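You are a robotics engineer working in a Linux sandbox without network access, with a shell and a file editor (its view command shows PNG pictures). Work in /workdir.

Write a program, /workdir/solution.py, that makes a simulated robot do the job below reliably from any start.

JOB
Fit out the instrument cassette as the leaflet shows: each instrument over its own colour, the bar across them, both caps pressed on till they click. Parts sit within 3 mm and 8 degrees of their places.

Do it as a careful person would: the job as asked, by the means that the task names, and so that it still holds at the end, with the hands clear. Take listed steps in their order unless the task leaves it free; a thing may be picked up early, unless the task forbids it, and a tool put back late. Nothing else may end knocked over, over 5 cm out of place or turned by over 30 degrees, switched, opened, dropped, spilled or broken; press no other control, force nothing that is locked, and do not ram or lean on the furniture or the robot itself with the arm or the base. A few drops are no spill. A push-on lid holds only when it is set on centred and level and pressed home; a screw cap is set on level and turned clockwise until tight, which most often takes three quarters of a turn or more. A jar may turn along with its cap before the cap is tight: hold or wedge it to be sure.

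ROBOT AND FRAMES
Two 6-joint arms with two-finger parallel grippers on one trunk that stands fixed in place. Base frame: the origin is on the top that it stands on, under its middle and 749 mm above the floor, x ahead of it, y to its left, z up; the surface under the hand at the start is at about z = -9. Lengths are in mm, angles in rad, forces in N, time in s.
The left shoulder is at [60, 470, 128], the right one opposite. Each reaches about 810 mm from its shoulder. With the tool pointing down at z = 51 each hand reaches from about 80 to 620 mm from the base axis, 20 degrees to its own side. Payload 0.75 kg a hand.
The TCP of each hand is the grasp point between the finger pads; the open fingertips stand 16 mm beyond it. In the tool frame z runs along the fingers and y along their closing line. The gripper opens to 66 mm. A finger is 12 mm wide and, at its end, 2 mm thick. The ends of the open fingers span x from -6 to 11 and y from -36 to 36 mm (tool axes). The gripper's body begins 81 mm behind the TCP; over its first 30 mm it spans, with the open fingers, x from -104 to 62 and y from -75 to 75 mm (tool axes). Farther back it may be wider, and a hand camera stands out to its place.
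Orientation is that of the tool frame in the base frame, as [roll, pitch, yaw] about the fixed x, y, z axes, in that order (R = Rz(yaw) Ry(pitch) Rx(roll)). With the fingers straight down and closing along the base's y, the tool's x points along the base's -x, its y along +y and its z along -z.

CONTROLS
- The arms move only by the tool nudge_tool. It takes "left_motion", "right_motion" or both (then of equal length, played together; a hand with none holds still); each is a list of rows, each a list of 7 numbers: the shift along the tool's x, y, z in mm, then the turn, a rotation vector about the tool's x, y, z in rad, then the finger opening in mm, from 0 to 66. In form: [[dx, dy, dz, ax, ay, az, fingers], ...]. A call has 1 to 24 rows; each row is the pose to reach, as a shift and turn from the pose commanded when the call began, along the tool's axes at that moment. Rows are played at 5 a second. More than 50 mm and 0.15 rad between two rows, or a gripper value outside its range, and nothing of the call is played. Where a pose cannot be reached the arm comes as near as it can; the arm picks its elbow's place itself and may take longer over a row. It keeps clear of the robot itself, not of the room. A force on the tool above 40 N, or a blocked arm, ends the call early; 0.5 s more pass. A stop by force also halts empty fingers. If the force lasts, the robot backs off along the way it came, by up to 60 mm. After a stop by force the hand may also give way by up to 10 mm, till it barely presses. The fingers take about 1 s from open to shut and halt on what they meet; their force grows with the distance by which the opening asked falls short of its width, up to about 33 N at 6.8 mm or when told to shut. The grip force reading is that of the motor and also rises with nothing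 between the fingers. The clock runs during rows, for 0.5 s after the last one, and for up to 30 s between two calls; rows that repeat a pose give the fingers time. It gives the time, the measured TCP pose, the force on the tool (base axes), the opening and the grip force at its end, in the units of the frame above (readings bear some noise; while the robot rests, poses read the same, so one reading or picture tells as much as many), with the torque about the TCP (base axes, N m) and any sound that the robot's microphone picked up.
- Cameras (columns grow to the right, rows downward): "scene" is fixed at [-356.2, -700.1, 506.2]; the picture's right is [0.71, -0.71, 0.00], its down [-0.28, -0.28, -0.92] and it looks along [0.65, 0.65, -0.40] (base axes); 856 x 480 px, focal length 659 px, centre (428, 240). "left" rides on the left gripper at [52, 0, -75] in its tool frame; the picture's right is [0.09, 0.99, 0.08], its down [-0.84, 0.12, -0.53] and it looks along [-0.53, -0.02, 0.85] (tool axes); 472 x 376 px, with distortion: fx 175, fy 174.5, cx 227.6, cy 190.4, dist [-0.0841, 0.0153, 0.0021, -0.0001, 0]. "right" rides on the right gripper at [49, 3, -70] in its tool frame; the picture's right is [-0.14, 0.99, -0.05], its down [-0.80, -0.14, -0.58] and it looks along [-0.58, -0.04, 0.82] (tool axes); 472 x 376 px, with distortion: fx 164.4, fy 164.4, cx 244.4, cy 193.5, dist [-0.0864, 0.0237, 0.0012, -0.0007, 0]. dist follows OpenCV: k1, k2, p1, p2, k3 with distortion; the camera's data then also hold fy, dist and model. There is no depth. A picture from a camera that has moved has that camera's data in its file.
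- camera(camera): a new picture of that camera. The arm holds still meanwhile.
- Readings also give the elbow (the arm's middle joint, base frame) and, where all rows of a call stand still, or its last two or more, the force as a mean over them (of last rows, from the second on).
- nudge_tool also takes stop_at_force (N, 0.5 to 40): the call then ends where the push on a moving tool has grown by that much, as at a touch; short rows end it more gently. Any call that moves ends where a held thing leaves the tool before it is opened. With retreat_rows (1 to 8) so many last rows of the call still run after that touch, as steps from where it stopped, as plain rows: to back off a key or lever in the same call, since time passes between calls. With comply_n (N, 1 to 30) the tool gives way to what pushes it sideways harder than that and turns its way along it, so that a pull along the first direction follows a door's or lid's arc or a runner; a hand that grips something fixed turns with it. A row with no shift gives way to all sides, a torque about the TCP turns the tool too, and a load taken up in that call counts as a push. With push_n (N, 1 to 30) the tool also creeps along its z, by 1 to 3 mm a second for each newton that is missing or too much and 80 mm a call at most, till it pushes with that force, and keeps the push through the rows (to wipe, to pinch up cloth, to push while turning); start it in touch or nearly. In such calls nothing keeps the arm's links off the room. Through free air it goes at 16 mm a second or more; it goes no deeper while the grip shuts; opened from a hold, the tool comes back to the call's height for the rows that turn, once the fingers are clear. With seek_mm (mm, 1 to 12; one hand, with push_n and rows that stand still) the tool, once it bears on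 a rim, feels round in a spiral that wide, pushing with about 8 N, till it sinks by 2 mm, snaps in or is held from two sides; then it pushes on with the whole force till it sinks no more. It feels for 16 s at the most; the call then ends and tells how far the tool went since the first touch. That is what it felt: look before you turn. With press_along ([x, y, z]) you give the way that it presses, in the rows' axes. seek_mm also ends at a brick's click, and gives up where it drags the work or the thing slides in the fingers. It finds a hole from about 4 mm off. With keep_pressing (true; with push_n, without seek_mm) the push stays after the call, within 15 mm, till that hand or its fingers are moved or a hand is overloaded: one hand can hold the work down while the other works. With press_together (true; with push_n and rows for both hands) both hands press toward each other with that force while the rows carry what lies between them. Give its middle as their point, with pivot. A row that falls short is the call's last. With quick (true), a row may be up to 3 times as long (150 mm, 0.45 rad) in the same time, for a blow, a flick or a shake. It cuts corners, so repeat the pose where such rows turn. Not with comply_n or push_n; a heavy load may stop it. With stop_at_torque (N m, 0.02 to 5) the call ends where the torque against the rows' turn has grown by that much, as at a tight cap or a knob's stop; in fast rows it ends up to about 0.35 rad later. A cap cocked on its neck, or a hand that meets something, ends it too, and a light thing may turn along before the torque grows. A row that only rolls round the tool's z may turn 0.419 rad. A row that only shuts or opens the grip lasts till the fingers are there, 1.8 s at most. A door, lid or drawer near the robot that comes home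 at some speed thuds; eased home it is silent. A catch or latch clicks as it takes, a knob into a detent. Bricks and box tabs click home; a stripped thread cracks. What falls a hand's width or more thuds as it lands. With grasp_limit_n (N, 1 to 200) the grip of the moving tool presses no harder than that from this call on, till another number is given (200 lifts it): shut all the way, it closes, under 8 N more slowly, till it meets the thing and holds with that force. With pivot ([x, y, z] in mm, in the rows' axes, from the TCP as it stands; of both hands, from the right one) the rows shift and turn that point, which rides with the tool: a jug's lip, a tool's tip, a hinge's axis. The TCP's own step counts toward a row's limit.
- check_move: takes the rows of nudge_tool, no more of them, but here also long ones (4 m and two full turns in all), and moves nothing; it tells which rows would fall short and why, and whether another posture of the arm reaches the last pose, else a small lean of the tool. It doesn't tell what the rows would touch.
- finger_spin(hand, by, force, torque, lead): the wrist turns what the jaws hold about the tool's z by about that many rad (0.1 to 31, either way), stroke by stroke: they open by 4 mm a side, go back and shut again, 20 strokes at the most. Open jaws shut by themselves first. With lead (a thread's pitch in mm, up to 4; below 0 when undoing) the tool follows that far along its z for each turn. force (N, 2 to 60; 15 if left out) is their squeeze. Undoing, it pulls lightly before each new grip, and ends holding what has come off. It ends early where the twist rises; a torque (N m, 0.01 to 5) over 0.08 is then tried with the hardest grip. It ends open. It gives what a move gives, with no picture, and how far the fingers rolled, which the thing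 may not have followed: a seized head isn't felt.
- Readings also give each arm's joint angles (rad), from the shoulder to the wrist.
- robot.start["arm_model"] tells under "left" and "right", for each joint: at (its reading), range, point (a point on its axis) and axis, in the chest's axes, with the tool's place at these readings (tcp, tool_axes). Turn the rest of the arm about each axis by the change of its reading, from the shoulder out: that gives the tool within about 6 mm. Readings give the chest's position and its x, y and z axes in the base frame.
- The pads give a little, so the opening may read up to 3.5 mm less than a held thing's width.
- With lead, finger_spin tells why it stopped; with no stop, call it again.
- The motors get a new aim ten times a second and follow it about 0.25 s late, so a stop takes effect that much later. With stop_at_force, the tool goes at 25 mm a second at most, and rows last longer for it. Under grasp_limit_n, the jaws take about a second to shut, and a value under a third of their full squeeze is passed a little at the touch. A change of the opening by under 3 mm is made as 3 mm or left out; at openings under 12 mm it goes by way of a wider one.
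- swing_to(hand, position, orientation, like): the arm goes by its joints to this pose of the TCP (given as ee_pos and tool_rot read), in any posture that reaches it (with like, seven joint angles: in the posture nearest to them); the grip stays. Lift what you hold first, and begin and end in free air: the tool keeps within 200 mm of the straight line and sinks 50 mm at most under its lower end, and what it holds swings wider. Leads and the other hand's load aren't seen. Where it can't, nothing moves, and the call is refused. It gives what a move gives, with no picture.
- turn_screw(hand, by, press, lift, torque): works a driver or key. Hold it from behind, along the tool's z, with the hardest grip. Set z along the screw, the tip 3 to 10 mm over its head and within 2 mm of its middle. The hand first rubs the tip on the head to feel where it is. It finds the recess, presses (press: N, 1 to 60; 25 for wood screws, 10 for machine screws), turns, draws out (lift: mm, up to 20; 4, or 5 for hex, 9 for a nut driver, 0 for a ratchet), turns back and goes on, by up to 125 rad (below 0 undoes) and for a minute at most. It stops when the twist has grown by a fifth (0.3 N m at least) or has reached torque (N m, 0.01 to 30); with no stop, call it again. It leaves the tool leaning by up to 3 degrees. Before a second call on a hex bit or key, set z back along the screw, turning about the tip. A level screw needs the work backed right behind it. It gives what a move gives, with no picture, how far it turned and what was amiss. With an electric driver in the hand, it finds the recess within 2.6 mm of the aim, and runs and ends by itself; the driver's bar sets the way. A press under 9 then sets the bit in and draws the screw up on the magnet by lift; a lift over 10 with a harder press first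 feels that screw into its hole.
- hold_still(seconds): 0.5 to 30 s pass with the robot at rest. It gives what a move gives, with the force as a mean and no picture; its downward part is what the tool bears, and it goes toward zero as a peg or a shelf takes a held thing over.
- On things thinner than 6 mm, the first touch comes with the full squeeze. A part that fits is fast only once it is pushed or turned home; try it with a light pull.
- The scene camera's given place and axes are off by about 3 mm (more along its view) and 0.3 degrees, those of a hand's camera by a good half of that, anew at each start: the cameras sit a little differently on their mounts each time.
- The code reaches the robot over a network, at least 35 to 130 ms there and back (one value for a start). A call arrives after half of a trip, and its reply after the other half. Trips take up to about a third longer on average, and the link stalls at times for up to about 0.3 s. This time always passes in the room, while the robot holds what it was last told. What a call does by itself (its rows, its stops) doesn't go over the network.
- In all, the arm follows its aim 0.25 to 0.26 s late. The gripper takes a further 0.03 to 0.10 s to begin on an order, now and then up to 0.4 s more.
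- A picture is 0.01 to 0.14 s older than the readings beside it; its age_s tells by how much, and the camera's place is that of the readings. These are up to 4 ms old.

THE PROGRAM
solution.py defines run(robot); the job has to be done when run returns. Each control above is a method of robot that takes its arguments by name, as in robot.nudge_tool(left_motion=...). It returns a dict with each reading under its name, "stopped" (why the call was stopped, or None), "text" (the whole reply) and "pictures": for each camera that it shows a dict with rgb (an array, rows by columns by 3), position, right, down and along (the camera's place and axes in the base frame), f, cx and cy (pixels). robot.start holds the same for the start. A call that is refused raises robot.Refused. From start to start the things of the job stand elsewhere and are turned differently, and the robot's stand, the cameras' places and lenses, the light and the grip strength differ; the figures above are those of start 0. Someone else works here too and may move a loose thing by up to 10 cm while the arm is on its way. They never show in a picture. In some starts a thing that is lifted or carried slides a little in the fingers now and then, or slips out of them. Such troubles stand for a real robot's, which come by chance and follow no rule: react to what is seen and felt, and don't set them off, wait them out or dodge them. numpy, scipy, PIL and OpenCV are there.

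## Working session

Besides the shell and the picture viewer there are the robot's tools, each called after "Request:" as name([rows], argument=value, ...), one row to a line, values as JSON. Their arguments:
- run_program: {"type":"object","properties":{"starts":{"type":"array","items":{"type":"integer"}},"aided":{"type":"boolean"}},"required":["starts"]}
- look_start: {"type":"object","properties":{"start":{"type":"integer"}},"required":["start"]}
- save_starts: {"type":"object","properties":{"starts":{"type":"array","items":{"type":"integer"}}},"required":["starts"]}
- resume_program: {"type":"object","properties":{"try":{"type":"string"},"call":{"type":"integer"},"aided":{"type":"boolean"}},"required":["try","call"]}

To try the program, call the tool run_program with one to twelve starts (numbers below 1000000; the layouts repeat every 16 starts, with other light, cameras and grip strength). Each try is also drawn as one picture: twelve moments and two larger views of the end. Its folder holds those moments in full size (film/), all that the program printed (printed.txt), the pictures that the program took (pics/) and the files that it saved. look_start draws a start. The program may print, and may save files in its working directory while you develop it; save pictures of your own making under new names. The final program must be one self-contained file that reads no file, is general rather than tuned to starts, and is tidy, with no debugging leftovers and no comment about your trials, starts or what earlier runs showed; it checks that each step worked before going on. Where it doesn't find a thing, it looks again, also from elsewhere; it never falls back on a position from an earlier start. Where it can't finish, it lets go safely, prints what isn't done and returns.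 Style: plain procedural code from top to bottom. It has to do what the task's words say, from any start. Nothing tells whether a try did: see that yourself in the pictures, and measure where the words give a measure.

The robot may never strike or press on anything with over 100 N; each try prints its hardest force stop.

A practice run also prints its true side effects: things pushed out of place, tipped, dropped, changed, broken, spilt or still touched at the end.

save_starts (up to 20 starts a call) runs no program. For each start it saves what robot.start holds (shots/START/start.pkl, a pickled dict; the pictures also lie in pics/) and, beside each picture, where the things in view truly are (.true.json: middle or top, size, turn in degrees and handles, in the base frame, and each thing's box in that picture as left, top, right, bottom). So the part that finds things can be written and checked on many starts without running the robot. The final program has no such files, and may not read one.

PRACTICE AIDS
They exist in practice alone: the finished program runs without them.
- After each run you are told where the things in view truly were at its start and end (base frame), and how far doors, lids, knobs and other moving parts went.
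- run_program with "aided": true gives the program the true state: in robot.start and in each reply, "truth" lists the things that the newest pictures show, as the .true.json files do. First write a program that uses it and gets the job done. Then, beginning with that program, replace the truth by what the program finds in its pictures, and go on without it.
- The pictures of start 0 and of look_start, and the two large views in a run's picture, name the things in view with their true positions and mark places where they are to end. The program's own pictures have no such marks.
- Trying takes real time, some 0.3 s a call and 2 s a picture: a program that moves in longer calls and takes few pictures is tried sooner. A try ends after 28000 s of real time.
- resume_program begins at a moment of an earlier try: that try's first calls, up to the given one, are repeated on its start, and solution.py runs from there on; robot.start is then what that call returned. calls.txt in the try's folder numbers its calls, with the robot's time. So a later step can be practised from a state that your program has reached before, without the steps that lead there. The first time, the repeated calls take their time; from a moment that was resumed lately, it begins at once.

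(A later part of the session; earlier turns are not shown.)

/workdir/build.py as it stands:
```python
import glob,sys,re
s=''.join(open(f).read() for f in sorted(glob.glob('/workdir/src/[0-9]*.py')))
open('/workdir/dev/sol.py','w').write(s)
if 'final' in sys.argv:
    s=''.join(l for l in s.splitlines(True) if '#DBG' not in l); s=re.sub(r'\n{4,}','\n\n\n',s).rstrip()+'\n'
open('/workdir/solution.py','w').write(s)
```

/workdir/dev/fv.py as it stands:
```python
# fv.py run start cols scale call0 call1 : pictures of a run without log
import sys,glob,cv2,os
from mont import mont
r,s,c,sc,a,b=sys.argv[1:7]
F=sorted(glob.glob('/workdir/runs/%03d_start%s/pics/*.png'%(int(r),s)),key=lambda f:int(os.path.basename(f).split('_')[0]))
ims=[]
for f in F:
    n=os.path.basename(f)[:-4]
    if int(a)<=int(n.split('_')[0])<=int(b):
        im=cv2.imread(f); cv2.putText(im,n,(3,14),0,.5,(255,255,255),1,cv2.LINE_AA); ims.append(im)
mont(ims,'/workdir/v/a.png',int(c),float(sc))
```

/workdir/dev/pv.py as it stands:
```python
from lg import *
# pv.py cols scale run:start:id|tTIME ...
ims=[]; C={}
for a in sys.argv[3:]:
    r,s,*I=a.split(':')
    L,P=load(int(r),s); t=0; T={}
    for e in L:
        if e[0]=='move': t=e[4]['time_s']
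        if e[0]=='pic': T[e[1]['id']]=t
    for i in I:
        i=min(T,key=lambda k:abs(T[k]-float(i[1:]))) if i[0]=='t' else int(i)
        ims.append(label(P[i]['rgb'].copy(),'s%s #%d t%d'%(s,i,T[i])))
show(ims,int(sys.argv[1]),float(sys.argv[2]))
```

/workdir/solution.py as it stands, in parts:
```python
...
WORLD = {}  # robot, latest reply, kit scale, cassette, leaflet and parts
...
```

View /workdir/v/a.png

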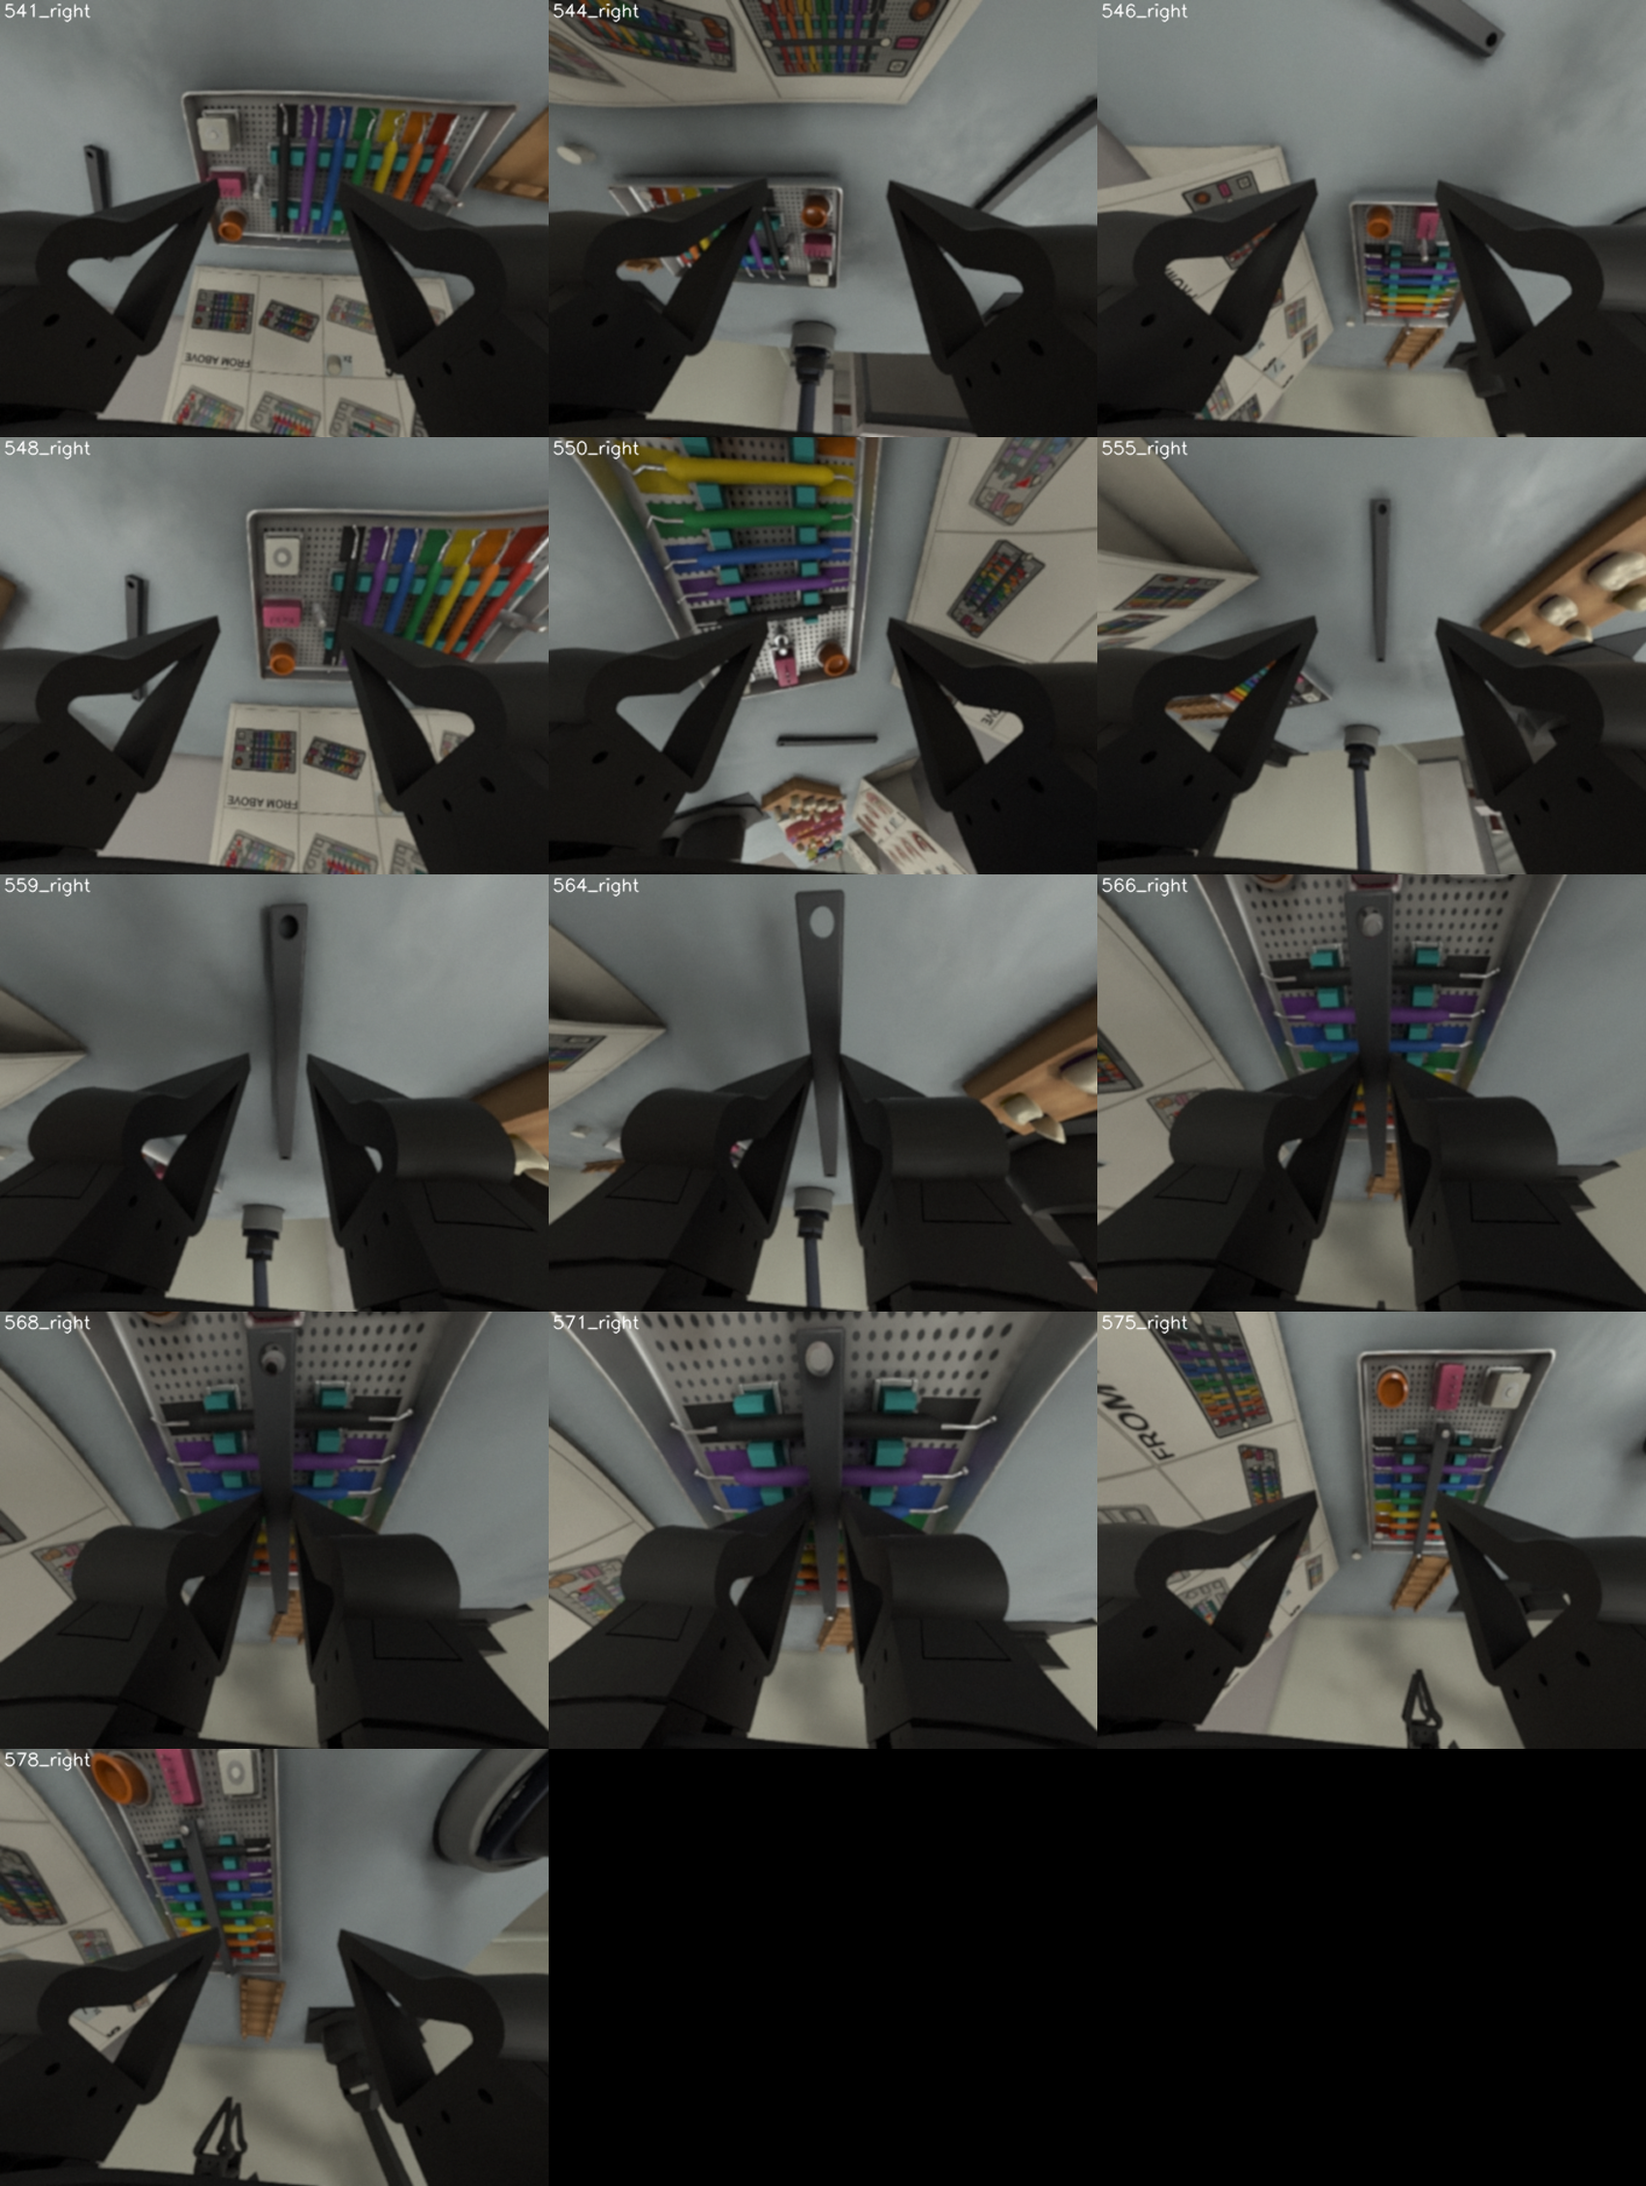

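```bash
cd /workdir/dev && python3 fv.py 35 76 3 1.15 580 632
```

```text
(no output)
```

View /workdir/v/a.png

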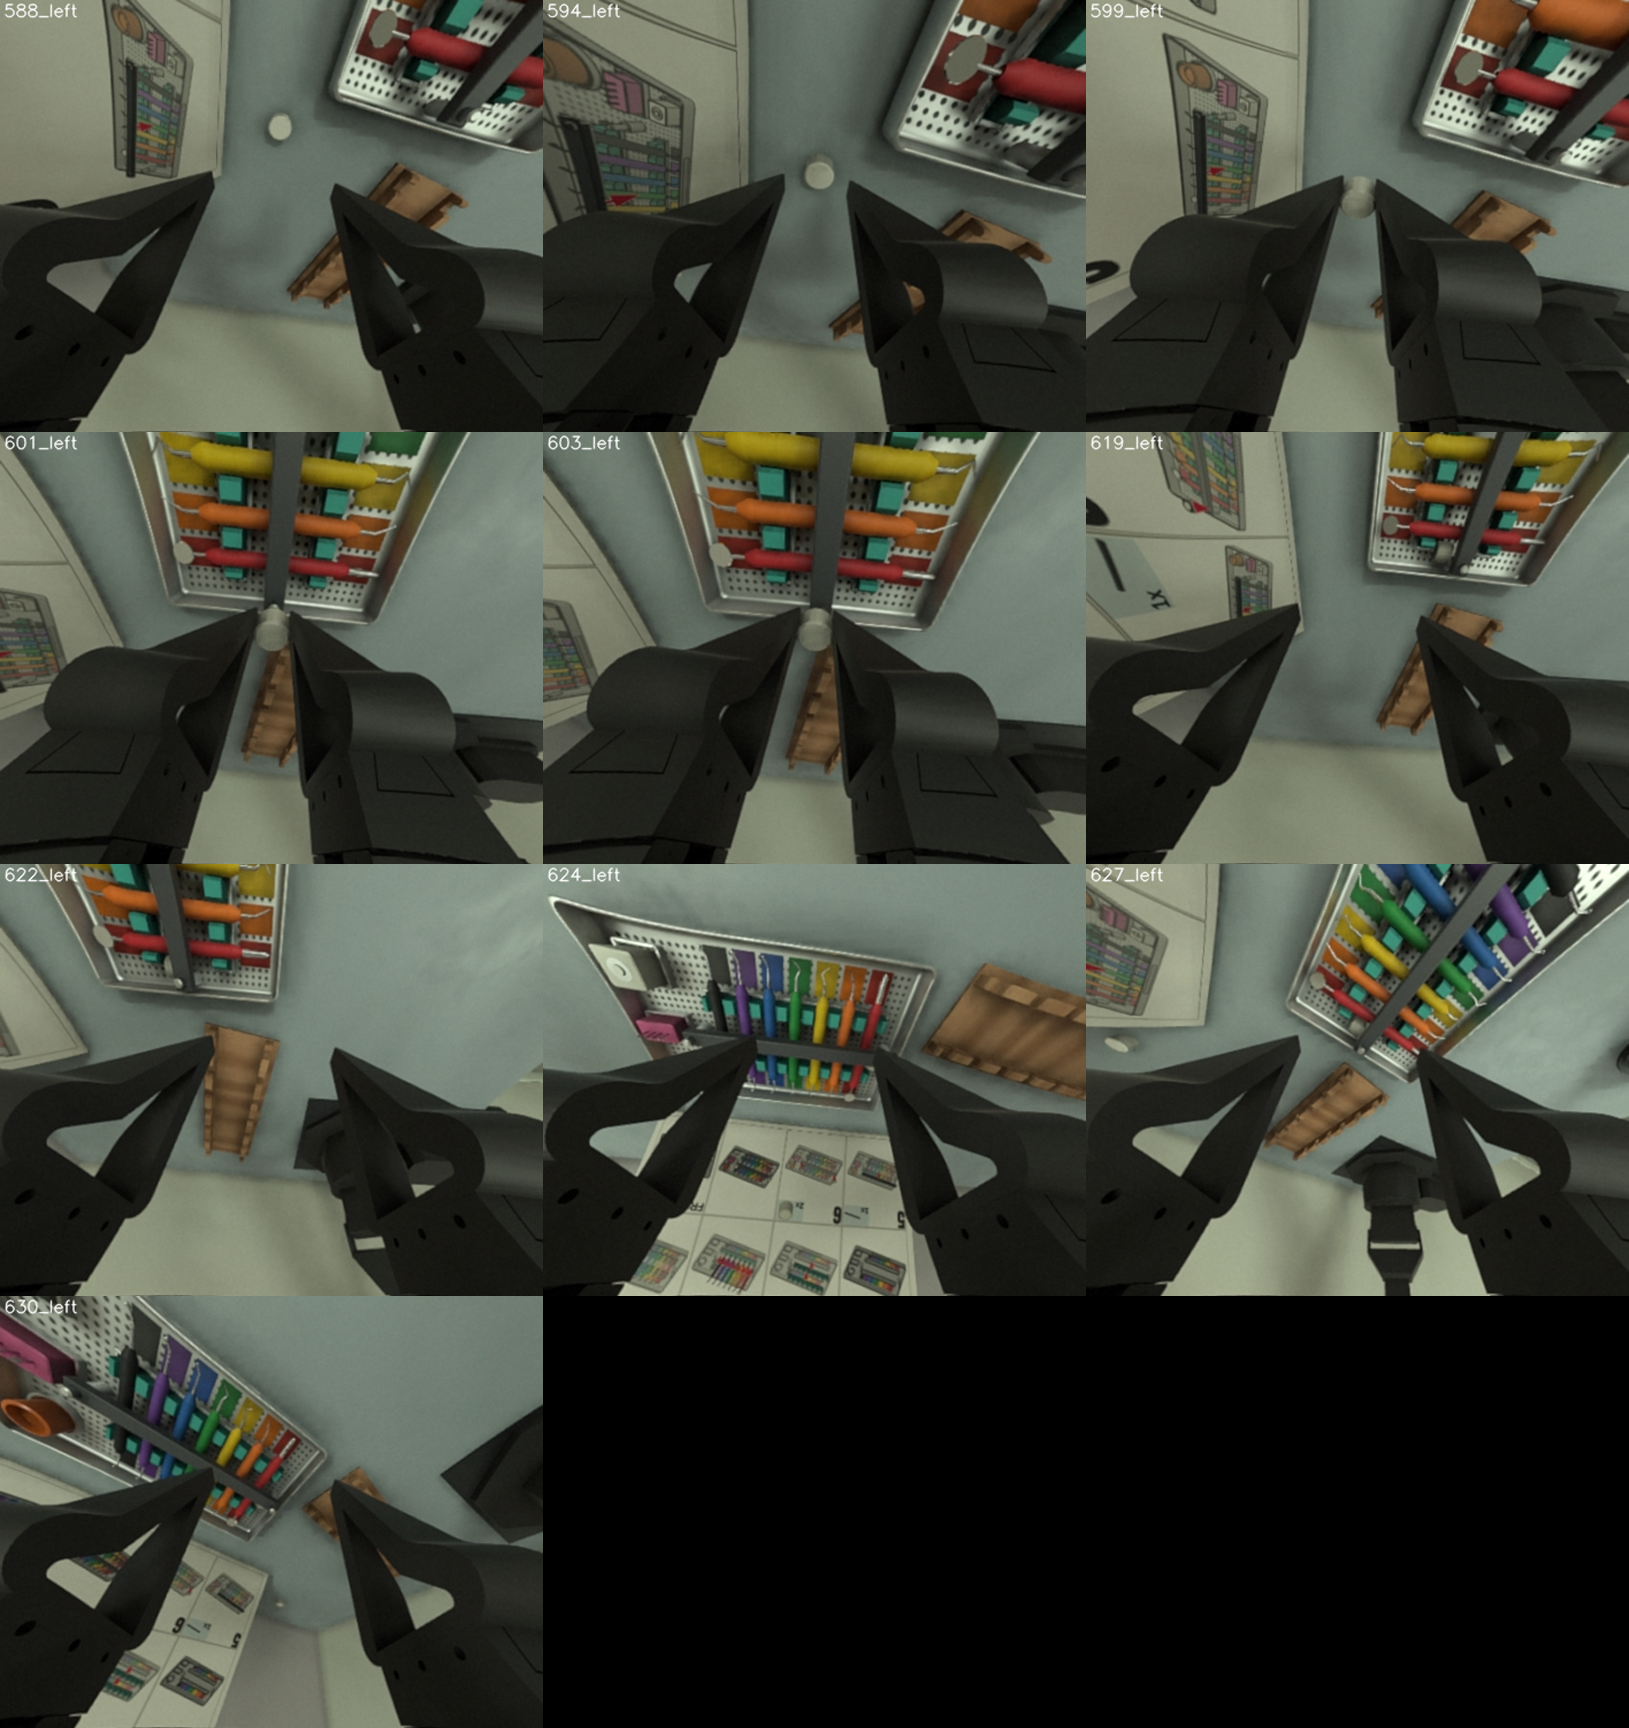

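```bash
cd /workdir && for d in runs/034_start61 runs/034_start66 runs/034_start70; do echo "$d: "; awk '/==== cap/{f=1} f' $d/notes.txt | grep -v -E " (over|near|changed|travel|lies)" | sed -e 's/(array.*np.int64//' | cut -c1-110 | head -64; done | head -150
```

```text
runs/034_start61: 
673 ==== cap
686 plan left 0.31 [ 0.  0. 19.] [ 0.  0. -1.] [-0.87 -0.5   0.  ]
690 settle 1 [ 0.31 -1.1   0.27]
692 settle 1 [-0.84 -0.44  0.37]
693 grip 17.8 19.21 [-0.24  0.42  0.33]
695 held 152 [-3.31  0.14  3.88 -3.96 65.47  0.  ] 0.12 0.65
704 held 153 [ 0.24  0.33 -0.21 -2.81 27.26  0.  ] 0.69 0.66
704 cassette 153 (46)] [-0.09 -0.   -0.92] [-1.15  0.04  0.08]
706 held 154 [ 0.37  0.22 -0.49  8.52 23.46 -0.  ] 0.67 0.63
706 cassette 154 (46)] [-0.05  0.2   0.14] [ 0.28 -0.45 -0.34]
708 hop 0 [0. 0.] [0.52 0.16 2.78 0.52 0.19 2.76] [ 2.8 -3.3 10.9]
708 down [0.52 0.16 2.78 0.52 0.19 2.76] [ 2.8 -3.3 10.9]
708 press 6 [-0.05  0.52 -2.45] [ 3.3 -2.1  6.7]
709 press 9 [-0.1   0.9  -5.67] [ 3.6 -3.2 12.5]
710 press 12 [-0.09  0.97 -6.3 ] [ 5.6 -4.5 17.9]
712 press 15 [-0.05  0.96 -7.24] [ 3.6 -3.1 18.8]
714 press 18 [ 0.18  0.43 -8.38] [ 2.6 -2.6 21.5]
716 press 21 [ 0.69 -0.26 -9.62] [ 2.9 -3.6 21.5]
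725 check 156 [ -0.04   0.09   0.61  -2.01 -24.73  -0.  ] 0.84
728 settle 1 [ 0.19  0.26 -0.51]
731 press 6 [ 0.4  -0.09 -0.28] [ 2.  -0.9 13.4]
733 press 9 [ 0.83 -0.27 -0.81] [ 2.8 -4.8 21.2]
734 press 12 [ 0.81 -0.23 -0.77] [ 2.1 -2.9 23.3]
736 press 15 [ 0.73 -0.11 -0.93] [ 3.5 -3.4 25.3]
738 press 18 [ 0.9  -0.15 -1.07] [-1.9  0.5 25.8]
741 press 21 [ 0.97 -0.21 -1.12] [-3.3  2.5 28.3]
744 press 24 [ 1.52 -0.59 -1.02] [-9.4  8.6 26.8]
748 press 27 [ 2.89 -1.63 -1.18] [-2.6  0.3 33.1]
751 SETBACK the cap has not clicked
751 ==== cap
754 cassette 157 (110)] [1.92 2.31 0.48] [ 0.68 -2.29 -9.5 ]
764 refused left hand would fall short: row 7 (row 7: joint 6 at its end (1 is at the shoulder); short by 1.0 
764 refused left hand would fall short: row 7 (row 7: joint 6 at its end (1 is at the shoulder); short by 1.0 
764 refused left hand would fall short: row 7 (row 7: joint 6 at its end (1 is at the shoulder); short by 1.0 
764 refused left hand would fall short: row 7 (row 7: joint 6 at its end (1 is at the shoulder); short by 1.0 
764 refused left hand would fall short: row 7 (row 7: joint 6 at its end (1 is at the shoulder); short by 1.0 
764 refused left hand would fall short: row 7 (row 7: joint 6 at its end (1 is at the shoulder); short by 1.0 
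774 plan left 0.79 [ 0.  0. 19.] [ 0.  0. -1.] [ 0.5  -0.87  0.  ]
779 settle 1 [-0.6   0.99 -0.69]
780 settle 1 [ 0.51  0.27 -0.12]
782 grip 17.8 19.21 [-0.3  -0.1   1.51]
784 held 164 [-0.08 -0.03  1.45 -1.18 82.54  0.  ] 0.48 0.47
793 held 165 [ -1.04   0.5    2.3    2.17 -35.16  -0.  ] 0.43 0.43
793 cassette 165 (45)] [ 0.14  0.51 -0.16] [-0.72  0.36 -1.65]
794 held 166 [  -0.22    0.36    0.2     2.1  -141.22   -0.  ] 0.4 0.44
794 cassette 166 (43)] [ 0.12 -0.32  0.18] [ 0.6  -0.51  0.28]
796 hop 0 [0. 0.] [-0.31  0.41 -0.03 -0.31  0.39 -0.05] [ 1.9 -1.1  6.3]
796 down [-0.31  0.41 -0.03 -0.31  0.39 -0.05] [ 1.9 -1.1  6.3]
797 press 6 [ 0.26 -0.13 -0.96] [ 4.9 -4.9 16.5]
798 press 9 [ 0.45 -0.06 -1.78] [ 4.9 -6.  19.8]
799 press 12 [ 0.48 -0.05 -1.93] [ 4.5 -4.8 22.3]
801 press 15 [ 0.37 -0.11 -1.71] [-3.5  3.9 21. ]
804 press 18 [ 0.62 -0.37 -1.87] [-0.9  0.9 24.2]
806 press 21 [ 1.44 -0.73 -1.95] [-10.2   9.5  21.9]
809 press 24 [ 1.9  -1.36 -3.27] [-9.6  8.6 23.6]
813 press 27 [ 2.02 -2.07 -6.17] [-3.7  4.1 24.5]
816 press 30 [ 1.99 -2.46 -8.53] [-3.4  1.5 25.7]
819 press 33 [  1.98  -2.85 -12.05] [-11.5  10.3  21.1]
829 check 168 [ 0.12 -0.39  0.67 14.51 -3.97 -0.  ] 0.83
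832 settle 1 [-0.64  0.   -1.08]
835 press 6 [-0.06 -0.12 -0.99] [ 6.1 -6.  17.6]
836 press 9 [-0.01 -0.08 -0.99] [ 4.3 -5.6 20. ]
838 heard snap
838 press 12 [-0.17  0.04 -1.43] [ 2.5 -4.8 22.4]
runs/034_start66: 
686 ==== cap
700 plan left 0.28 [ 0.  0. 19.] [ 0.  0. -1.] [-0.87 -0.5   0.  ]
705 settle 1 [ 0.4  -0.89  0.2 ]
706 settle 1 [0.44 0.16 0.33]
707 grip 18.7 18.64 [-0.11 -0.66  0.21]
710 held 147 [ -1.54   0.12   2.23 -13.29  88.58   0.  ] 0.65 0.81
720 held 148 [ 0.15  0.2   0.16 25.39  7.03 -0.  ] 0.73 0.73
720 cassette 148 (56)] [-0.01  0.   -0.15] [-1.22  1.47  0.63]
722 held 149 [-0.02  0.19  0.4  16.5  21.02 -0.  ] 0.81 0.81
722 cassette 149 (53)] [-0.03 -0.06 -0.26] [-0.14  0.69 -0.22]
723 hop 0 [0. 0.] [ 0.12 -1.02  3.33  0.12 -0.97  3.23] [-0.2  0.6 12.6]
723 down [ 0.12 -1.02  3.33  0.12 -0.97  3.23] [-0.2  0.6 12.6]
724 press 6 [-0.62 -1.45 -2.33] [-1.3 -0.4 13.6]
726 press 9 [-0.72 -1.65 -5.46] [-1.4 -2.2 16.3]
727 press 12 [-0.72 -1.9  -7.11] [-3.8 -2.  17.3]
728 press 15 [ -0.45  -2.29 -10.21] [-2.8 -3.  15.6]
737 check 151 [  -2.55   -1.03    2.79   20.36 -172.5     0.  ] 0.84
737 SETBACK the cap does not sit right
737 ==== cap
742 cassette 152 (101)] [-0.27  0.09  0.58] [-0.69 -2.11 -0.03]
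766 plan left 0.59 [ 0.  0. 19.] [ 0.  0. -1.] [0.87 0.5  0.  ]
771 settle 1 [ 0.41 -0.12  0.44]
772 settle 1 [-0.97 -0.41  0.02]
774 grip 17.4 18.64 [-0.68 -0.95  0.1 ]
776 held 159 [-0.32  0.09  1.3  -4.37 73.87 -0.  ] 0.65 0.65
778 held 160 [ -0.65  -0.06   1.06   6.9  -13.6    0.  ] 0.61 0.65
778 cassette 160 (55)] [-0.2  -0.24 -0.15] [1.74 1.19 1.19]
780 held 161 [ 0.14 -0.12 -0.36  5.1  -1.09  0.  ] 0.69 0.73
780 cassette 161 (51)] [ 0.39  0.05 -0.44] [1.44 3.52 0.89]
782 hop 0 [0. 0.] [-0.66  0.02  1.1  -0.66 -0.03  1.07] [2.2 0.2 6.6]
782 down [-0.66  0.02  1.1  -0.66 -0.03  1.07] [2.2 0.2 6.6]
783 press 6 [ 0.24 -0.34 -2.64] [-0.6  3.5 13.9]
784 heard snap
784 press 9 [ 0.31 -0.47 -3.8 ] [-1.   2.3 18.3]
789 ==== cap
792 plan left 0.82 [-0.   -5.18 19.79] [ 0.    0.32 -0.95] [0.   0.95 0.32]
797 settle 1 [ 0.26 -0.97  2.14]
799 settle 2 [-0.19 -1.31  0.61]
801 grip 17.4 18.64 [-1.23 -0.19 -0.75]
803 held 164 [-1.97 -0.06  3.19 12.77 21.56  0.  ] 0.68 0.82
810 held 165 [  1.85   0.08  -1.7  -19.26 -75.7   -0.  ] 0.81 0.73
810 cassette 165 (137)] [ 0.07 -0.01  1.11] [-1.9  -2.01 -0.65]
811 held 166 [  1.99   0.13  -1.85 -25.87 -78.66  -0.  ] 0.79 0.74
811 cassette 166 (134)] [-0.06 -0.2  -0.53] [ 0.09 -1.49  0.11]
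813 hop 0 [0. 0.] [-0.64  1.17  1.74 -0.64  1.18  1.74] [ 2.6 -3.7 12.7]
813 down [-0.64  1.17  1.74 -0.64  1.18  1.74] [ 2.6 -3.7 12.7]
814 press 6 [-0.24  0.39 -4.06] [-0.3  1.7 10. ]
815 press 9 [-0.07 -0.02 -4.53] [-0.9  1.5 12.7]
816 press 12 [ 0.63 -0.81 -5.  ] [-2.5  3.2 15.1]
817 press 15 [ 0.79 -1.72 -5.18] [-1.6  3.9 17.7]
820 press 18 [ 1.54 -2.94 -5.9 ] [-3.8  6.  18.3]
822 heard snap
822 press 21 [ 1.32 -3.35 -7.49] [-2.   4.1 18.2]
834 cpu 59.94
runs/034_start70: 
665 ==== cap
674 plan left 0.29 [ 0.  0. 19.] [ 0.  0. -1.] [-1.  0.  0.]
678 settle 1 [1.3  0.99 1.58]
680 settle 1 [ 0.23 -0.52 -0.43]
682 grip 17.7 18.83 [ 1.09 -0.12  1.01]
684 held 146 [ -1.61  -0.35   0.66 -49.54  62.91   0.  ] 0.33 0.76
690 held 147 [-0.48 -0.25  0.2  48.71  5.89  0.  ] 0.55 0.62
690 cassette 147 (50)] [-0.08 -0.01 -0.66] [0.34 0.64 0.38]
691 held 148 [-0.63 -0.15  0.15 44.07 -4.34  0.  ] 0.62 0.56
691 cassette 148 (46)] [0.2  0.23 0.04] [-0.07  0.4  -0.84]
693 hop 0 [0. 0.] [0.03 0.93 3.73 0.03 0.89 3.77] [-0.9 -0.8 12.6]
693 down [0.03 0.93 3.73 0.03 0.89 3.77] [-0.9 -0.8 12.6]
694 press 6 [-0.45 -0.42 -4.72] [ 1.  -2.  11.5]
695 press 9 [-0.47 -0.51 -5.72] [-0.3 -1.1 14.3]
696 heard snap
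696 press 12 [-0.5  -0.54 -7.42] [ 1.9 -2.3 18.7]
701 ==== cap
708 plan left 0.43 [ 2.71  0.   19.62] [-0.17  0.   -0.99] [-0.99  0.    0.17]
713 settle 1 [ 0.78  0.69 -0.48]
714 settle 1 [0.25 0.78 0.48]
716 grip 18.6 18.83 [-0.8   0.1  -0.22]
718 held 151 [ -1.43  -0.28   2.13 -13.24  73.24   0.  ] 0.58 0.64
721 held 152 [-0.59  0.01  1.35 -2.69 15.82 -0.  ] 0.84 0.95
721 cassette 152 (147)] [-0.61 -1.79  0.41] [-1.45 -3.42 11.74]
723 held 153 [-0.49  0.04  1.22  9.86 16.   -0.  ] 0.88 0.94
723 cassette 153 (143)] [-0.43 -0.03 -0.06] [ 0.48 -0.95  0.02]
726 hop 0 [0. 0.] [-1.48  1.93  4.39 -1.48  1.89  4.26] [ 4.7 -5.2  9.2]
726 down [-1.48  1.93  4.39 -1.48  1.89  4.26] [ 4.7 -5.2  9.2]
727 press 6 [ 2.    1.28 -5.43] [ 6.3 -5.4  5.3]
```

```bash
cd /workdir && cat dev/droptest.txt | head -30; cat dev/r2.py; ls /tmp/*.pkl; ls dev | tail -60 | tr '\n' ' '
```

```text
# drop test
true_put_in, dropped = put_in, []
def put_in(hand, seat):
    part = ARMS[hand]["load"]["part"]
    if any(p is part for p in dropped) or part["kind"] in ("orange", "green", "purple", "blue"):
        return true_put_in(hand, seat)
    dropped.append(part)
    g = np.random.default_rng(int(WORLD["reply"]["time_s"] * 10))
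    a, b = ARMS[hand]["command"], joints_for(hand, over_seat(hand, seat, CARRY_HEIGHT - seat[2, 3])) + ARMS[hand]["command"] - ARMS[hand]["joints"]
    u = g.uniform(0, 0.75)
    drive(hand, [a + u * (b - a)])
    drive(hand, [a + (u + 0.25) * (b - a)], ARMS[hand]["load"]["width"] + 12, step=20, rest=3)
true_fit_in = fit_in
def fit_in(kind, seat):
    try: true_fit_in(kind, seat)
    except RuntimeError as e: print("FAILED", e); back_off(WORLD["working"])
print = lambda *a, **k: None if "lost" in str(a) or "end" in k or "stopped" in str(a) else __import__("builtins").print(*a, **k)
from lg import *
def un(p):
    f=np.pad(np.ones((370,466),np.float32),3); f[int(p['cy']+0.6*p['fy']):]=0; return dict(p,free=f,colour=np.float32(p['colour']))
def err(d,h):
    m,hl=d['down'][-1]; ends=keel(d['kind'])[[0,-1]]; return apply(inverse(hl)@h,ends)-ends+m.reshape(2,3)
def get(k): return pickle.load(open('/tmp/held_%s.pkl'%k,'rb'))
if __name__=='__main__':
  for k in ('cap','bar','comb','inst','acc'):
    D=get(k); E=[]
    for d in D:
        WORLD['scale']=d['scale']; E.append([np.r_[err(d,h).mean(0),np.diff(err(d,h),axis=0)[0,1:]] for h in (d['first'],d['held'][0],d['hops'][0][1])])
    E=np.array(E); print(k,len(D))
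    for j,n in enumerate(('pick','first','used')): print('  ',n,np.median(E[:,j],0),'sd',E[:,j].std(0),'max',abs(E[:,j]).max(0))
  ims=[]
  for d in get('cap')[::4][:12]: WORLD['scale']=d['scale']; p=d['pics'][0]; ims.append(overlay(p,'cap',p['tool']@d['first'],260,8))
  show(ims,6)
/tmp/held_acc.pkl
/tmp/held_bar.pkl
/tmp/held_cap.pkl
/tmp/held_comb.pkl
/tmp/held_inst.pkl
g2.py g3.py g4.py g5.py g6.py g7.py h1.py h10.py h11.py h12.py h13.py h14.py h2.py h3.py h4.py h5.py h6.py h7.py h8.py h9.py harness.py k1.py k2.py k3.py k4.py k5.py k6.py kin.py lay.py lg.py lint.py lying.pkl mont.py mosaic.npy n.sh p6.pkl plot.py pv.py q1.py q2.py q3.py q4.py q5.py q6.py q7.py q7a.txt q7b.txt q8.py q9.py r1.py r2.py sm.py sol.py solution_035_final.py src_023 src_026 src_033 src_034 survey_snip.txt t_cap.sh 
```

```bash
cd /workdir && cat > src/95_test.py <<'EOF'


true_find_again = find_again  #DBG
def find_again(part):  #DBG
    if WORLD["reply"]["time_s"] > 1300: raise RuntimeError("time")  #DBG
    return true_find_again(part)  #DBG
EOF
python3 build.py && tail -12 solution.py
```

```text
def run(robot):  #DBG
    try: job(robot)  #DBG
    except Exception: print(traceback.format_exc()[-500:])  #DBG
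    note("cpu", time.process_time())  #DBG
    pickle.dump(LOG, open("log.pkl", "wb"))  #DBG
    open("notes.txt", "w").write("".join("%.0f %s\n" % e[1:] for e in LOG if e[0] == "note"))  #DBG


true_find_again = find_again  #DBG
def find_again(part):  #DBG
    if WORLD["reply"]["time_s"] > 1300: raise RuntimeError("time")  #DBG
    return true_find_again(part)  #DBG
```

Request:
run_program(starts=[76,73,67,75], aided=true)

```text
start 76: the program ran to its end; ended at 819 s after 604 calls; force stops 0; side effects: none; picture: runs/036_start76/film.png
truly, at the start (base frame, mm): instrument comb middle [424.0, -69.0, 8.0], turned 81.0 degrees; instrument comb middle [205.0, -122.0, 8.0], turned 3.0 degrees; red mirror middle [282.0, 354.0, 17.0], turned -101.0 degrees; orange probe middle [311.0, 508.0, 17.0], turned -101.0 degrees; yellow explorer middle [289.0, 392.0, 17.0], turned 79.0 degrees; green scaler middle [297.0, 431.0, 17.0], turned 79.0 degrees; blue plugger middle [275.0, 315.0, 17.0], turned 79.0 degrees; purple burnisher middle [304.0, 469.0, 17.0], turned 79.0 degrees; black excavator middle [267.0, 276.0, 17.0], turned 79.0 degrees; dappen pot middle [220.0, -265.0, 14.0], turned -104.0 degrees; bur holder middle [167.0, -259.0, 18.0], turned -53.0 degrees; pellet dispenser middle [85.0, -329.0, 14.0], turned 74.0 degrees; hold-down bar middle [363.0, -239.0, 4.0], turned -26.0 degrees; bar cap middle [429.0, 246.0, 6.0], turned 146.0 degrees; bar cap middle [564.0, 390.0, 6.0], turned 130.0 degrees; instrument cassette middle [308.0, 79.0, 21.0], turned -92.0 degrees
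truly, at the end (base frame, mm): instrument comb middle [279.0, 108.0, 12.0], turned 89.0 degrees; instrument comb middle [342.0, 107.0, 12.0], turned -91.0 degrees; red mirror middle [312.0, 183.0, 17.0], turned -91.0 degrees; orange probe middle [312.0, 158.0, 17.0], turned -91.0 degrees; yellow explorer middle [311.0, 132.0, 17.0], turned -91.0 degrees; green scaler middle [310.0, 107.0, 17.0], turned -91.0 degrees; blue plugger middle [310.0, 82.0, 17.0], turned -91.0 degrees; purple burnisher middle [310.0, 57.0, 17.0], turned -91.0 degrees; black excavator middle [309.0, 31.0, 17.0], turned -91.0 degrees; dappen pot middle [361.0, -30.0, 18.0], turned 52.0 degrees; bur holder middle [307.0, -30.0, 22.0], turned -91.0 degrees; pellet dispenser middle [253.0, -28.0, 18.0], turned -93.0 degrees; hold-down bar middle [310.0, 107.0, 29.0], turned -91.0 degrees; bar cap middle [312.0, 209.0, 42.0], turned 176.0 degrees; bar cap middle [308.0, 7.0, 42.0], turned 79.0 degrees; model premolar middle [262.0, -384.0, 27.0], turned -147.0 degrees
179 Trying again: the comb has moved
The cassette is fitted out.

start 73: the program ran to its end; ended at 797 s after 595 calls; force stops 0; side effects: none; picture: runs/036_start73/film.png
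truly, at the start (base frame, mm): instrument comb middle [176.0, 8.0, 8.0], turned -113.0 degrees; instrument comb middle [255.0, -180.0, 8.0], turned -47.0 degrees; red mirror middle [349.0, 271.0, 17.0], turned 99.0 degrees; orange probe middle [317.0, 465.0, 17.0], turned -81.0 degrees; yellow explorer middle [353.0, 234.0, 17.0], turned 99.0 degrees; green scaler middle [329.0, 388.0, 17.0], turned -81.0 degrees; blue plugger middle [335.0, 350.0, 17.0], turned -81.0 degrees; purple burnisher middle [323.0, 427.0, 17.0], turned -81.0 degrees; black excavator middle [343.0, 310.0, 17.0], turned 99.0 degrees; dappen pot middle [230.0, -368.0, 14.0], turned 156.0 degrees; bur holder middle [393.0, -392.0, 18.0], turned -117.0 degrees; pellet dispenser middle [509.0, -291.0, 14.0], turned 42.0 degrees; hold-down bar middle [296.0, -290.0, 4.0], turned -10.0 degrees; bar cap middle [493.0, -30.0, 6.0], turned 19.0 degrees; bar cap middle [523.0, 362.0, 6.0], turned 49.0 degrees; instrument cassette middle [385.0, 12.0, 21.0], turned -96.0 degrees
truly, at the end (base frame, mm): instrument comb middle [422.0, 35.0, 12.0], turned 83.0 degrees; instrument comb middle [359.0, 42.0, 12.0], turned -97.0 degrees; red mirror middle [400.0, 113.0, 17.0], turned -97.0 degrees; orange probe middle [396.0, 88.0, 17.0], turned -97.0 degrees; yellow explorer middle [393.0, 64.0, 17.0], turned -97.0 degrees; green scaler middle [391.0, 39.0, 17.0], turned -97.0 degrees; blue plugger middle [388.0, 13.0, 17.0], turned -97.0 degrees; purple burnisher middle [385.0, -11.0, 17.0], turned -97.0 degrees; black excavator middle [382.0, -37.0, 17.0], turned -97.0 degrees; dappen pot middle [428.0, -105.0, 18.0], turned -66.0 degrees; bur holder middle [373.0, -97.0, 22.0], turned 83.0 degrees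; pellet dispenser middle [321.0, -92.0, 18.0], turned -97.0 degrees; hold-down bar middle [390.0, 39.0, 29.0], turned -97.0 degrees; bar cap middle [378.0, -61.0, 43.0], turned 128.0 degrees; bar cap middle [402.0, 140.0, 43.0], turned -95.0 degrees; instrument rest middle [336.0, 350.0, 10.0], turned -81.0 degrees
694 Trying again: the fingers did not get round the cap
The cassette is fitted out.

start 67: the program ran to its end; ended at 35 s after 23 calls; force stops 0; side effects: none; picture: runs/036_start67/film.png
truly, at the start (base frame, mm): instrument comb middle [351.0, -366.0, 9.0], turned -177.0 degrees; instrument comb middle [175.0, -315.0, 9.0], turned 2.0 degrees; red mirror middle [318.0, 378.0, 17.0], turned -112.0 degrees; orange probe middle [350.0, 540.0, 18.0], turned -109.0 degrees; yellow explorer middle [270.0, 309.0, 18.0], turned 71.0 degrees; green scaler middle [309.0, 424.0, 18.0], turned -109.0 degrees; blue plugger middle [336.0, 502.0, 18.0], turned -109.0 degrees; purple burnisher middle [322.0, 464.0, 18.0], turned -109.0 degrees; black excavator middle [282.0, 347.0, 18.0], turned -109.0 degrees; dappen pot middle [176.0, -133.0, 15.0], turned 163.0 degrees; bur holder middle [165.0, -204.0, 19.0], turned 17.0 degrees; pellet dispenser middle [393.0, -183.0, 15.0], turned 41.0 degrees; hold-down bar middle [390.0, -278.0, 4.0], turned -11.0 degrees; bar cap middle [497.0, 35.0, 6.0], turned -37.0 degrees; bar cap middle [225.0, 218.0, 6.0], turned -88.0 degrees; instrument cassette middle [358.0, 60.0, 22.0], turned -92.0 degrees
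truly, at the end (base frame, mm): instrument comb middle [351.0, -366.0, 9.0], turned -177.0 degrees; instrument comb middle [175.0, -315.0, 9.0], turned 2.0 degrees; red mirror middle [318.0, 378.0, 17.0], turned -112.0 degrees; orange probe middle [350.0, 540.0, 18.0], turned -109.0 degrees; yellow explorer middle [270.0, 309.0, 18.0], turned 71.0 degrees; green scaler middle [309.0, 424.0, 18.0], turned -109.0 degrees; blue plugger middle [336.0, 502.0, 18.0], turned -109.0 degrees; purple burnisher middle [322.0, 464.0, 18.0], turned -109.0 degrees; black excavator middle [282.0, 347.0, 18.0], turned -109.0 degrees; dappen pot middle [176.0, -133.0, 15.0], turned 163.0 degrees; bur holder middle [165.0, -204.0, 19.0], turned 17.0 degrees; pellet dispenser middle [393.0, -183.0, 15.0], turned 41.0 degrees; hold-down bar middle [390.0, -278.0, 4.0], turned -11.0 degrees; bar cap middle [497.0, 35.0, 6.0], turned -37.0 degrees; bar cap middle [222.0, 243.0, 6.0], turned -83.0 degrees; instrument cassette middle [315.0, 97.0, 22.0], turned -83.0 degrees

    steps = prepare()
  File "solution.py", line 1775, in prepare
    steps = leaflet_steps(slot_colours(calibrate()))
                                       ~~~~~~~~~^^
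  File "solution.py", line 621, in calibrate
    follow(hand, [drawn_in(hand, raised(tool_pose(hand), 70))])
    ~~~~~~^^^^^^^^^^^^^^^^^^^^^^^^^^^^^^^^^^^^^^^^^^^^^^^^^^^^^
  File "solution.py", line 314, in follow
    raise Setback(f"the {hand} arm cannot reach that far")
<run_path>.Setback: the left arm cannot reach that far

Stopped, as the left arm cannot reach that far. Not fitted: comb, comb, red, orange, yellow, green, blue, purple, black, dispenser, bur holder, pot, bar, cap, cap.
While clearing the hands: the left arm cannot reach that far
While clearing the hands: the left arm cannot reach that far
While clearing the hands: the left arm cannot reach that far
While clearing the hands: the right arm cannot reach that far
While clearing the hands: the right arm cannot reach that far
While clearing the hands: the right arm cannot reach that far

start 75: the program ran to its end; ended at 930 s after 643 calls; force stops 0; side effects: none; picture: runs/036_start75/film.png
truly, at the start (base frame, mm): instrument comb middle [295.0, -126.0, 2.0], turned -25.0 degrees; instrument comb middle [374.0, -303.0, 2.0], turned 30.0 degrees; red mirror middle [355.0, 403.0, 11.0], turned -51.0 degrees; orange probe middle [251.0, 529.0, 11.0], turned -51.0 degrees; yellow explorer middle [406.0, 339.0, 11.0], turned -51.0 degrees; green scaler middle [380.0, 370.0, 11.0], turned -51.0 degrees; blue plugger middle [277.0, 498.0, 11.0], turned -51.0 degrees; purple burnisher middle [303.0, 467.0, 11.0], turned -51.0 degrees; black excavator middle [329.0, 434.0, 11.0], turned -51.0 degrees; dappen pot middle [203.0, 109.0, 8.0], turned -57.0 degrees; bur holder middle [622.0, -221.0, 12.0], turned -26.0 degrees; pellet dispenser middle [253.0, -327.0, 8.0],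 turned 45.0 degrees; hold-down bar middle [296.0, -191.0, -2.0], turned -7.0 degrees; bar cap middle [567.0, 286.0, 0.0], turned -1.0 degrees; bar cap middle [554.0, 511.0, 0.0], turned 177.0 degrees; instrument cassette middle [382.0, 72.0, 15.0], turned -92.0 degrees
truly, at the end (base frame, mm): instrument comb middle [424.0, 86.0, 6.0], turned -91.0 degrees; instrument comb middle [357.0, 88.0, 6.0], turned -91.0 degrees; red mirror middle [393.0, 166.0, 11.0], turned -91.0 degrees; orange probe middle [392.0, 139.0, 11.0], turned -91.0 degrees; yellow explorer middle [390.0, 113.0, 11.0], turned -91.0 degrees; green scaler middle [389.0, 86.0, 11.0], turned -91.0 degrees; blue plugger middle [391.0, 60.0, 11.0], turned -91.0 degrees; purple burnisher middle [388.0, 34.0, 11.0], turned -92.0 degrees; black excavator middle [387.0, 7.0, 11.0], turned -91.0 degrees; dappen pot middle [444.0, -57.0, 12.0], turned -53.0 degrees; bur holder middle [386.0, -55.0, 16.0], turned 89.0 degrees; pellet dispenser middle [330.0, -54.0, 12.0], turned 178.0 degrees; hold-down bar middle [390.0, 88.0, 24.0], turned -91.0 degrees; bar cap middle [387.0, -18.0, 38.0], turned -19.0 degrees; bar cap middle [393.0, 193.0, 38.0], turned 134.0 degrees; model premolar middle [290.0, -463.0, 20.0], turned -92.0 degrees
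517 Trying again: the fingers missed the bur holder
574 Trying again: the fingers missed the bur holder
629 Trying again: the fingers missed the bur holder
The cassette is fitted out.
```

```bash
cd /workdir && cat runs/036_start67/notes.txt | cut -c1-150; awk '/==== bur/{f=1} /==== pot/{f=0} f' runs/036_start75/notes.txt | grep -E "plan|settle|grip|lies|SETB|near|over" | cut -c1-120; awk '/==== cap/{f=1} f' runs/036_start73/notes.txt | grep -E "plan|settle|grip|lies|SETB|near|over" | cut -c1-120; cd dev; python3 pv.py 3 0.9 36:67:0:1:2:3:4:5
```

```text
11 cal 0 (array([10, -3]), array([41., 42.]), 136) 89 0.94 -30.31
13 no cassette 1
17 no cassette 2
21 cal 3 (array([-1, 11]), array([86., 87.]), 254) 135 -2.57 3015.57
28 travel [-2703.28]
28 tight 0 16 [-2703.28 -2435.57] wall/table [  319.1   -370.88 -2751.35] [ 320. -370.  210.]
31 travel [-2638.99]
31 tight 0 14 [-2638.99 -2435.57] wall/table [  318.12  -372.43 -2687.03] [ 320. -370.  210.]
35 travel [-2575.69]
35 tight 0 11 [-2575.69 -2435.57] wall/table [  307.61  -375.1  -2623.72] [ 320. -370.  210.]
35 cpu 1.28
509 over 115 [-0.1  -0.72 -0.01] 0.88
509 plan right 6.98 [ 0.  0. 28.] [ 0.   -0.43 -0.9 ] [-1.  0.  0.]
512 near 116 [-0.39  0.01 -0.01] 0.81
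513 settle 1 [-0.35 -1.22 -0.85]
516 settle 2 [ 0.68 -0.28 -0.87]
517 grip 24.1 20.82 [ 0.59 -0.91  0.02]
517 SETBACK the fingers missed the bur holder
557 lies 118 [ 620.78 -221.15   -0.16] [ 0. -0.  1.] 0.95
565 over 122 [ 0.19 -0.1  -0.01] 0.94
565 plan right 8.81 [ 0.  0. 28.] [ 0.   -0.43 -0.9 ] [-1.  0.  0.]
568 near 123 [-0.58  0.07 -0.01] 0.82
569 settle 1 [-1.91 -0.35 -1.05]
573 settle 3 [-0.46 -0.96 -1.7 ]
574 grip 22.8 20.82 [ 2.14 -0.98 -2.32]
574 SETBACK the fingers missed the bur holder
614 lies 125 [ 622.09 -222.5    -0.11] [ 0. -0.  1.] 0.96
622 over 129 [ 0.04 -0.08 -0.01] 0.89
622 plan right 11.02 [ 0.  0. 28.] [ 0.   -0.43 -0.9 ] [-1.  0.  0.]
625 near 130 [-0.49  0.01 -0.01] 0.83
626 settle 1 [-1.03 -1.06  0.33]
628 settle 1 [-0.28 -0.39  0.34]
629 grip 25.5 20.82 [-0.61  0.9   0.95]
629 SETBACK the fingers missed the bur holder
669 lies 132 [ 621.15 -224.44   -0.12] [ 0. -0.  1.] 0.95
677 over 136 [ 0.28 -0.32 -0.01] 0.92
677 plan right 12.66 [ 0.  0. 28.] [ 0.   -0.43 -0.9 ] [-1.  0.  0.]
680 near 137 [-0.45  0.42 -0.02] 0.84
684 settle 3 [-0.29  0.8  -2.26]
688 settle 3 [0.7  0.65 1.45]
690 grip 21.3 20.82 [ 2.25 -3.97 -6.04]
646 over 138 [ 0.27  0.09 -0.  ] 0.81
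646 plan left 0.3 [ 0.  0. 19.] [ 0.  0. -1.] [-0.5  -0.87  0.  ]
649 near 139 [-0.05 -0.47 -0.  ] 0.74
650 settle 1 [ 0.02  1.89 -0.52]
652 settle 2 [ 1.68  0.12 -0.27]
654 grip 17.4 18.96 [1.08 1.24 0.26]
686 over 143 [ 0.81  0.04 -0.  ] 0.8
686 plan right 2.3 [-2.59  4.49 19.79] [ 0.16 -0.28 -0.95] [ 0.47 -0.82  0.32]
690 near 144 [ 0.33 -0.02  0.  ] 0.83
691 settle 1 [-0.68 -0.52 -1.25]
694 settle 3 [0.92 2.76 5.09]
694 SETBACK the fingers did not get round the cap
719 lies 146 [491.55 -37.62   0.02] [-0. -0.  1.] 0.85
730 over 150 [-0.32  0.2  -0.  ] 0.91
730 plan right 2.66 [ 4.49 -2.59 19.79] [-0.28  0.16 -0.95] [-0.82  0.47  0.32]
733 near 151 [-0.35 -0.55  0.  ] 0.84
737 settle 3 [-2.43 -0.36  0.46]
741 settle 3 [-0.15 -0.52 -1.47]
742 grip 18.5 18.96 [0.49 0.71 0.45]
782 settle 1 [-0.42 -0.1  -0.23]Traceback (most recent call last):
  File "/workdir/dev/pv.py", line 12, in <module>
    ims.append(label(P[i]['rgb'].copy(),'s%s #%d t%d'%(s,i,T[i])))
                     ~^^^
IndexError: list index out of range
```

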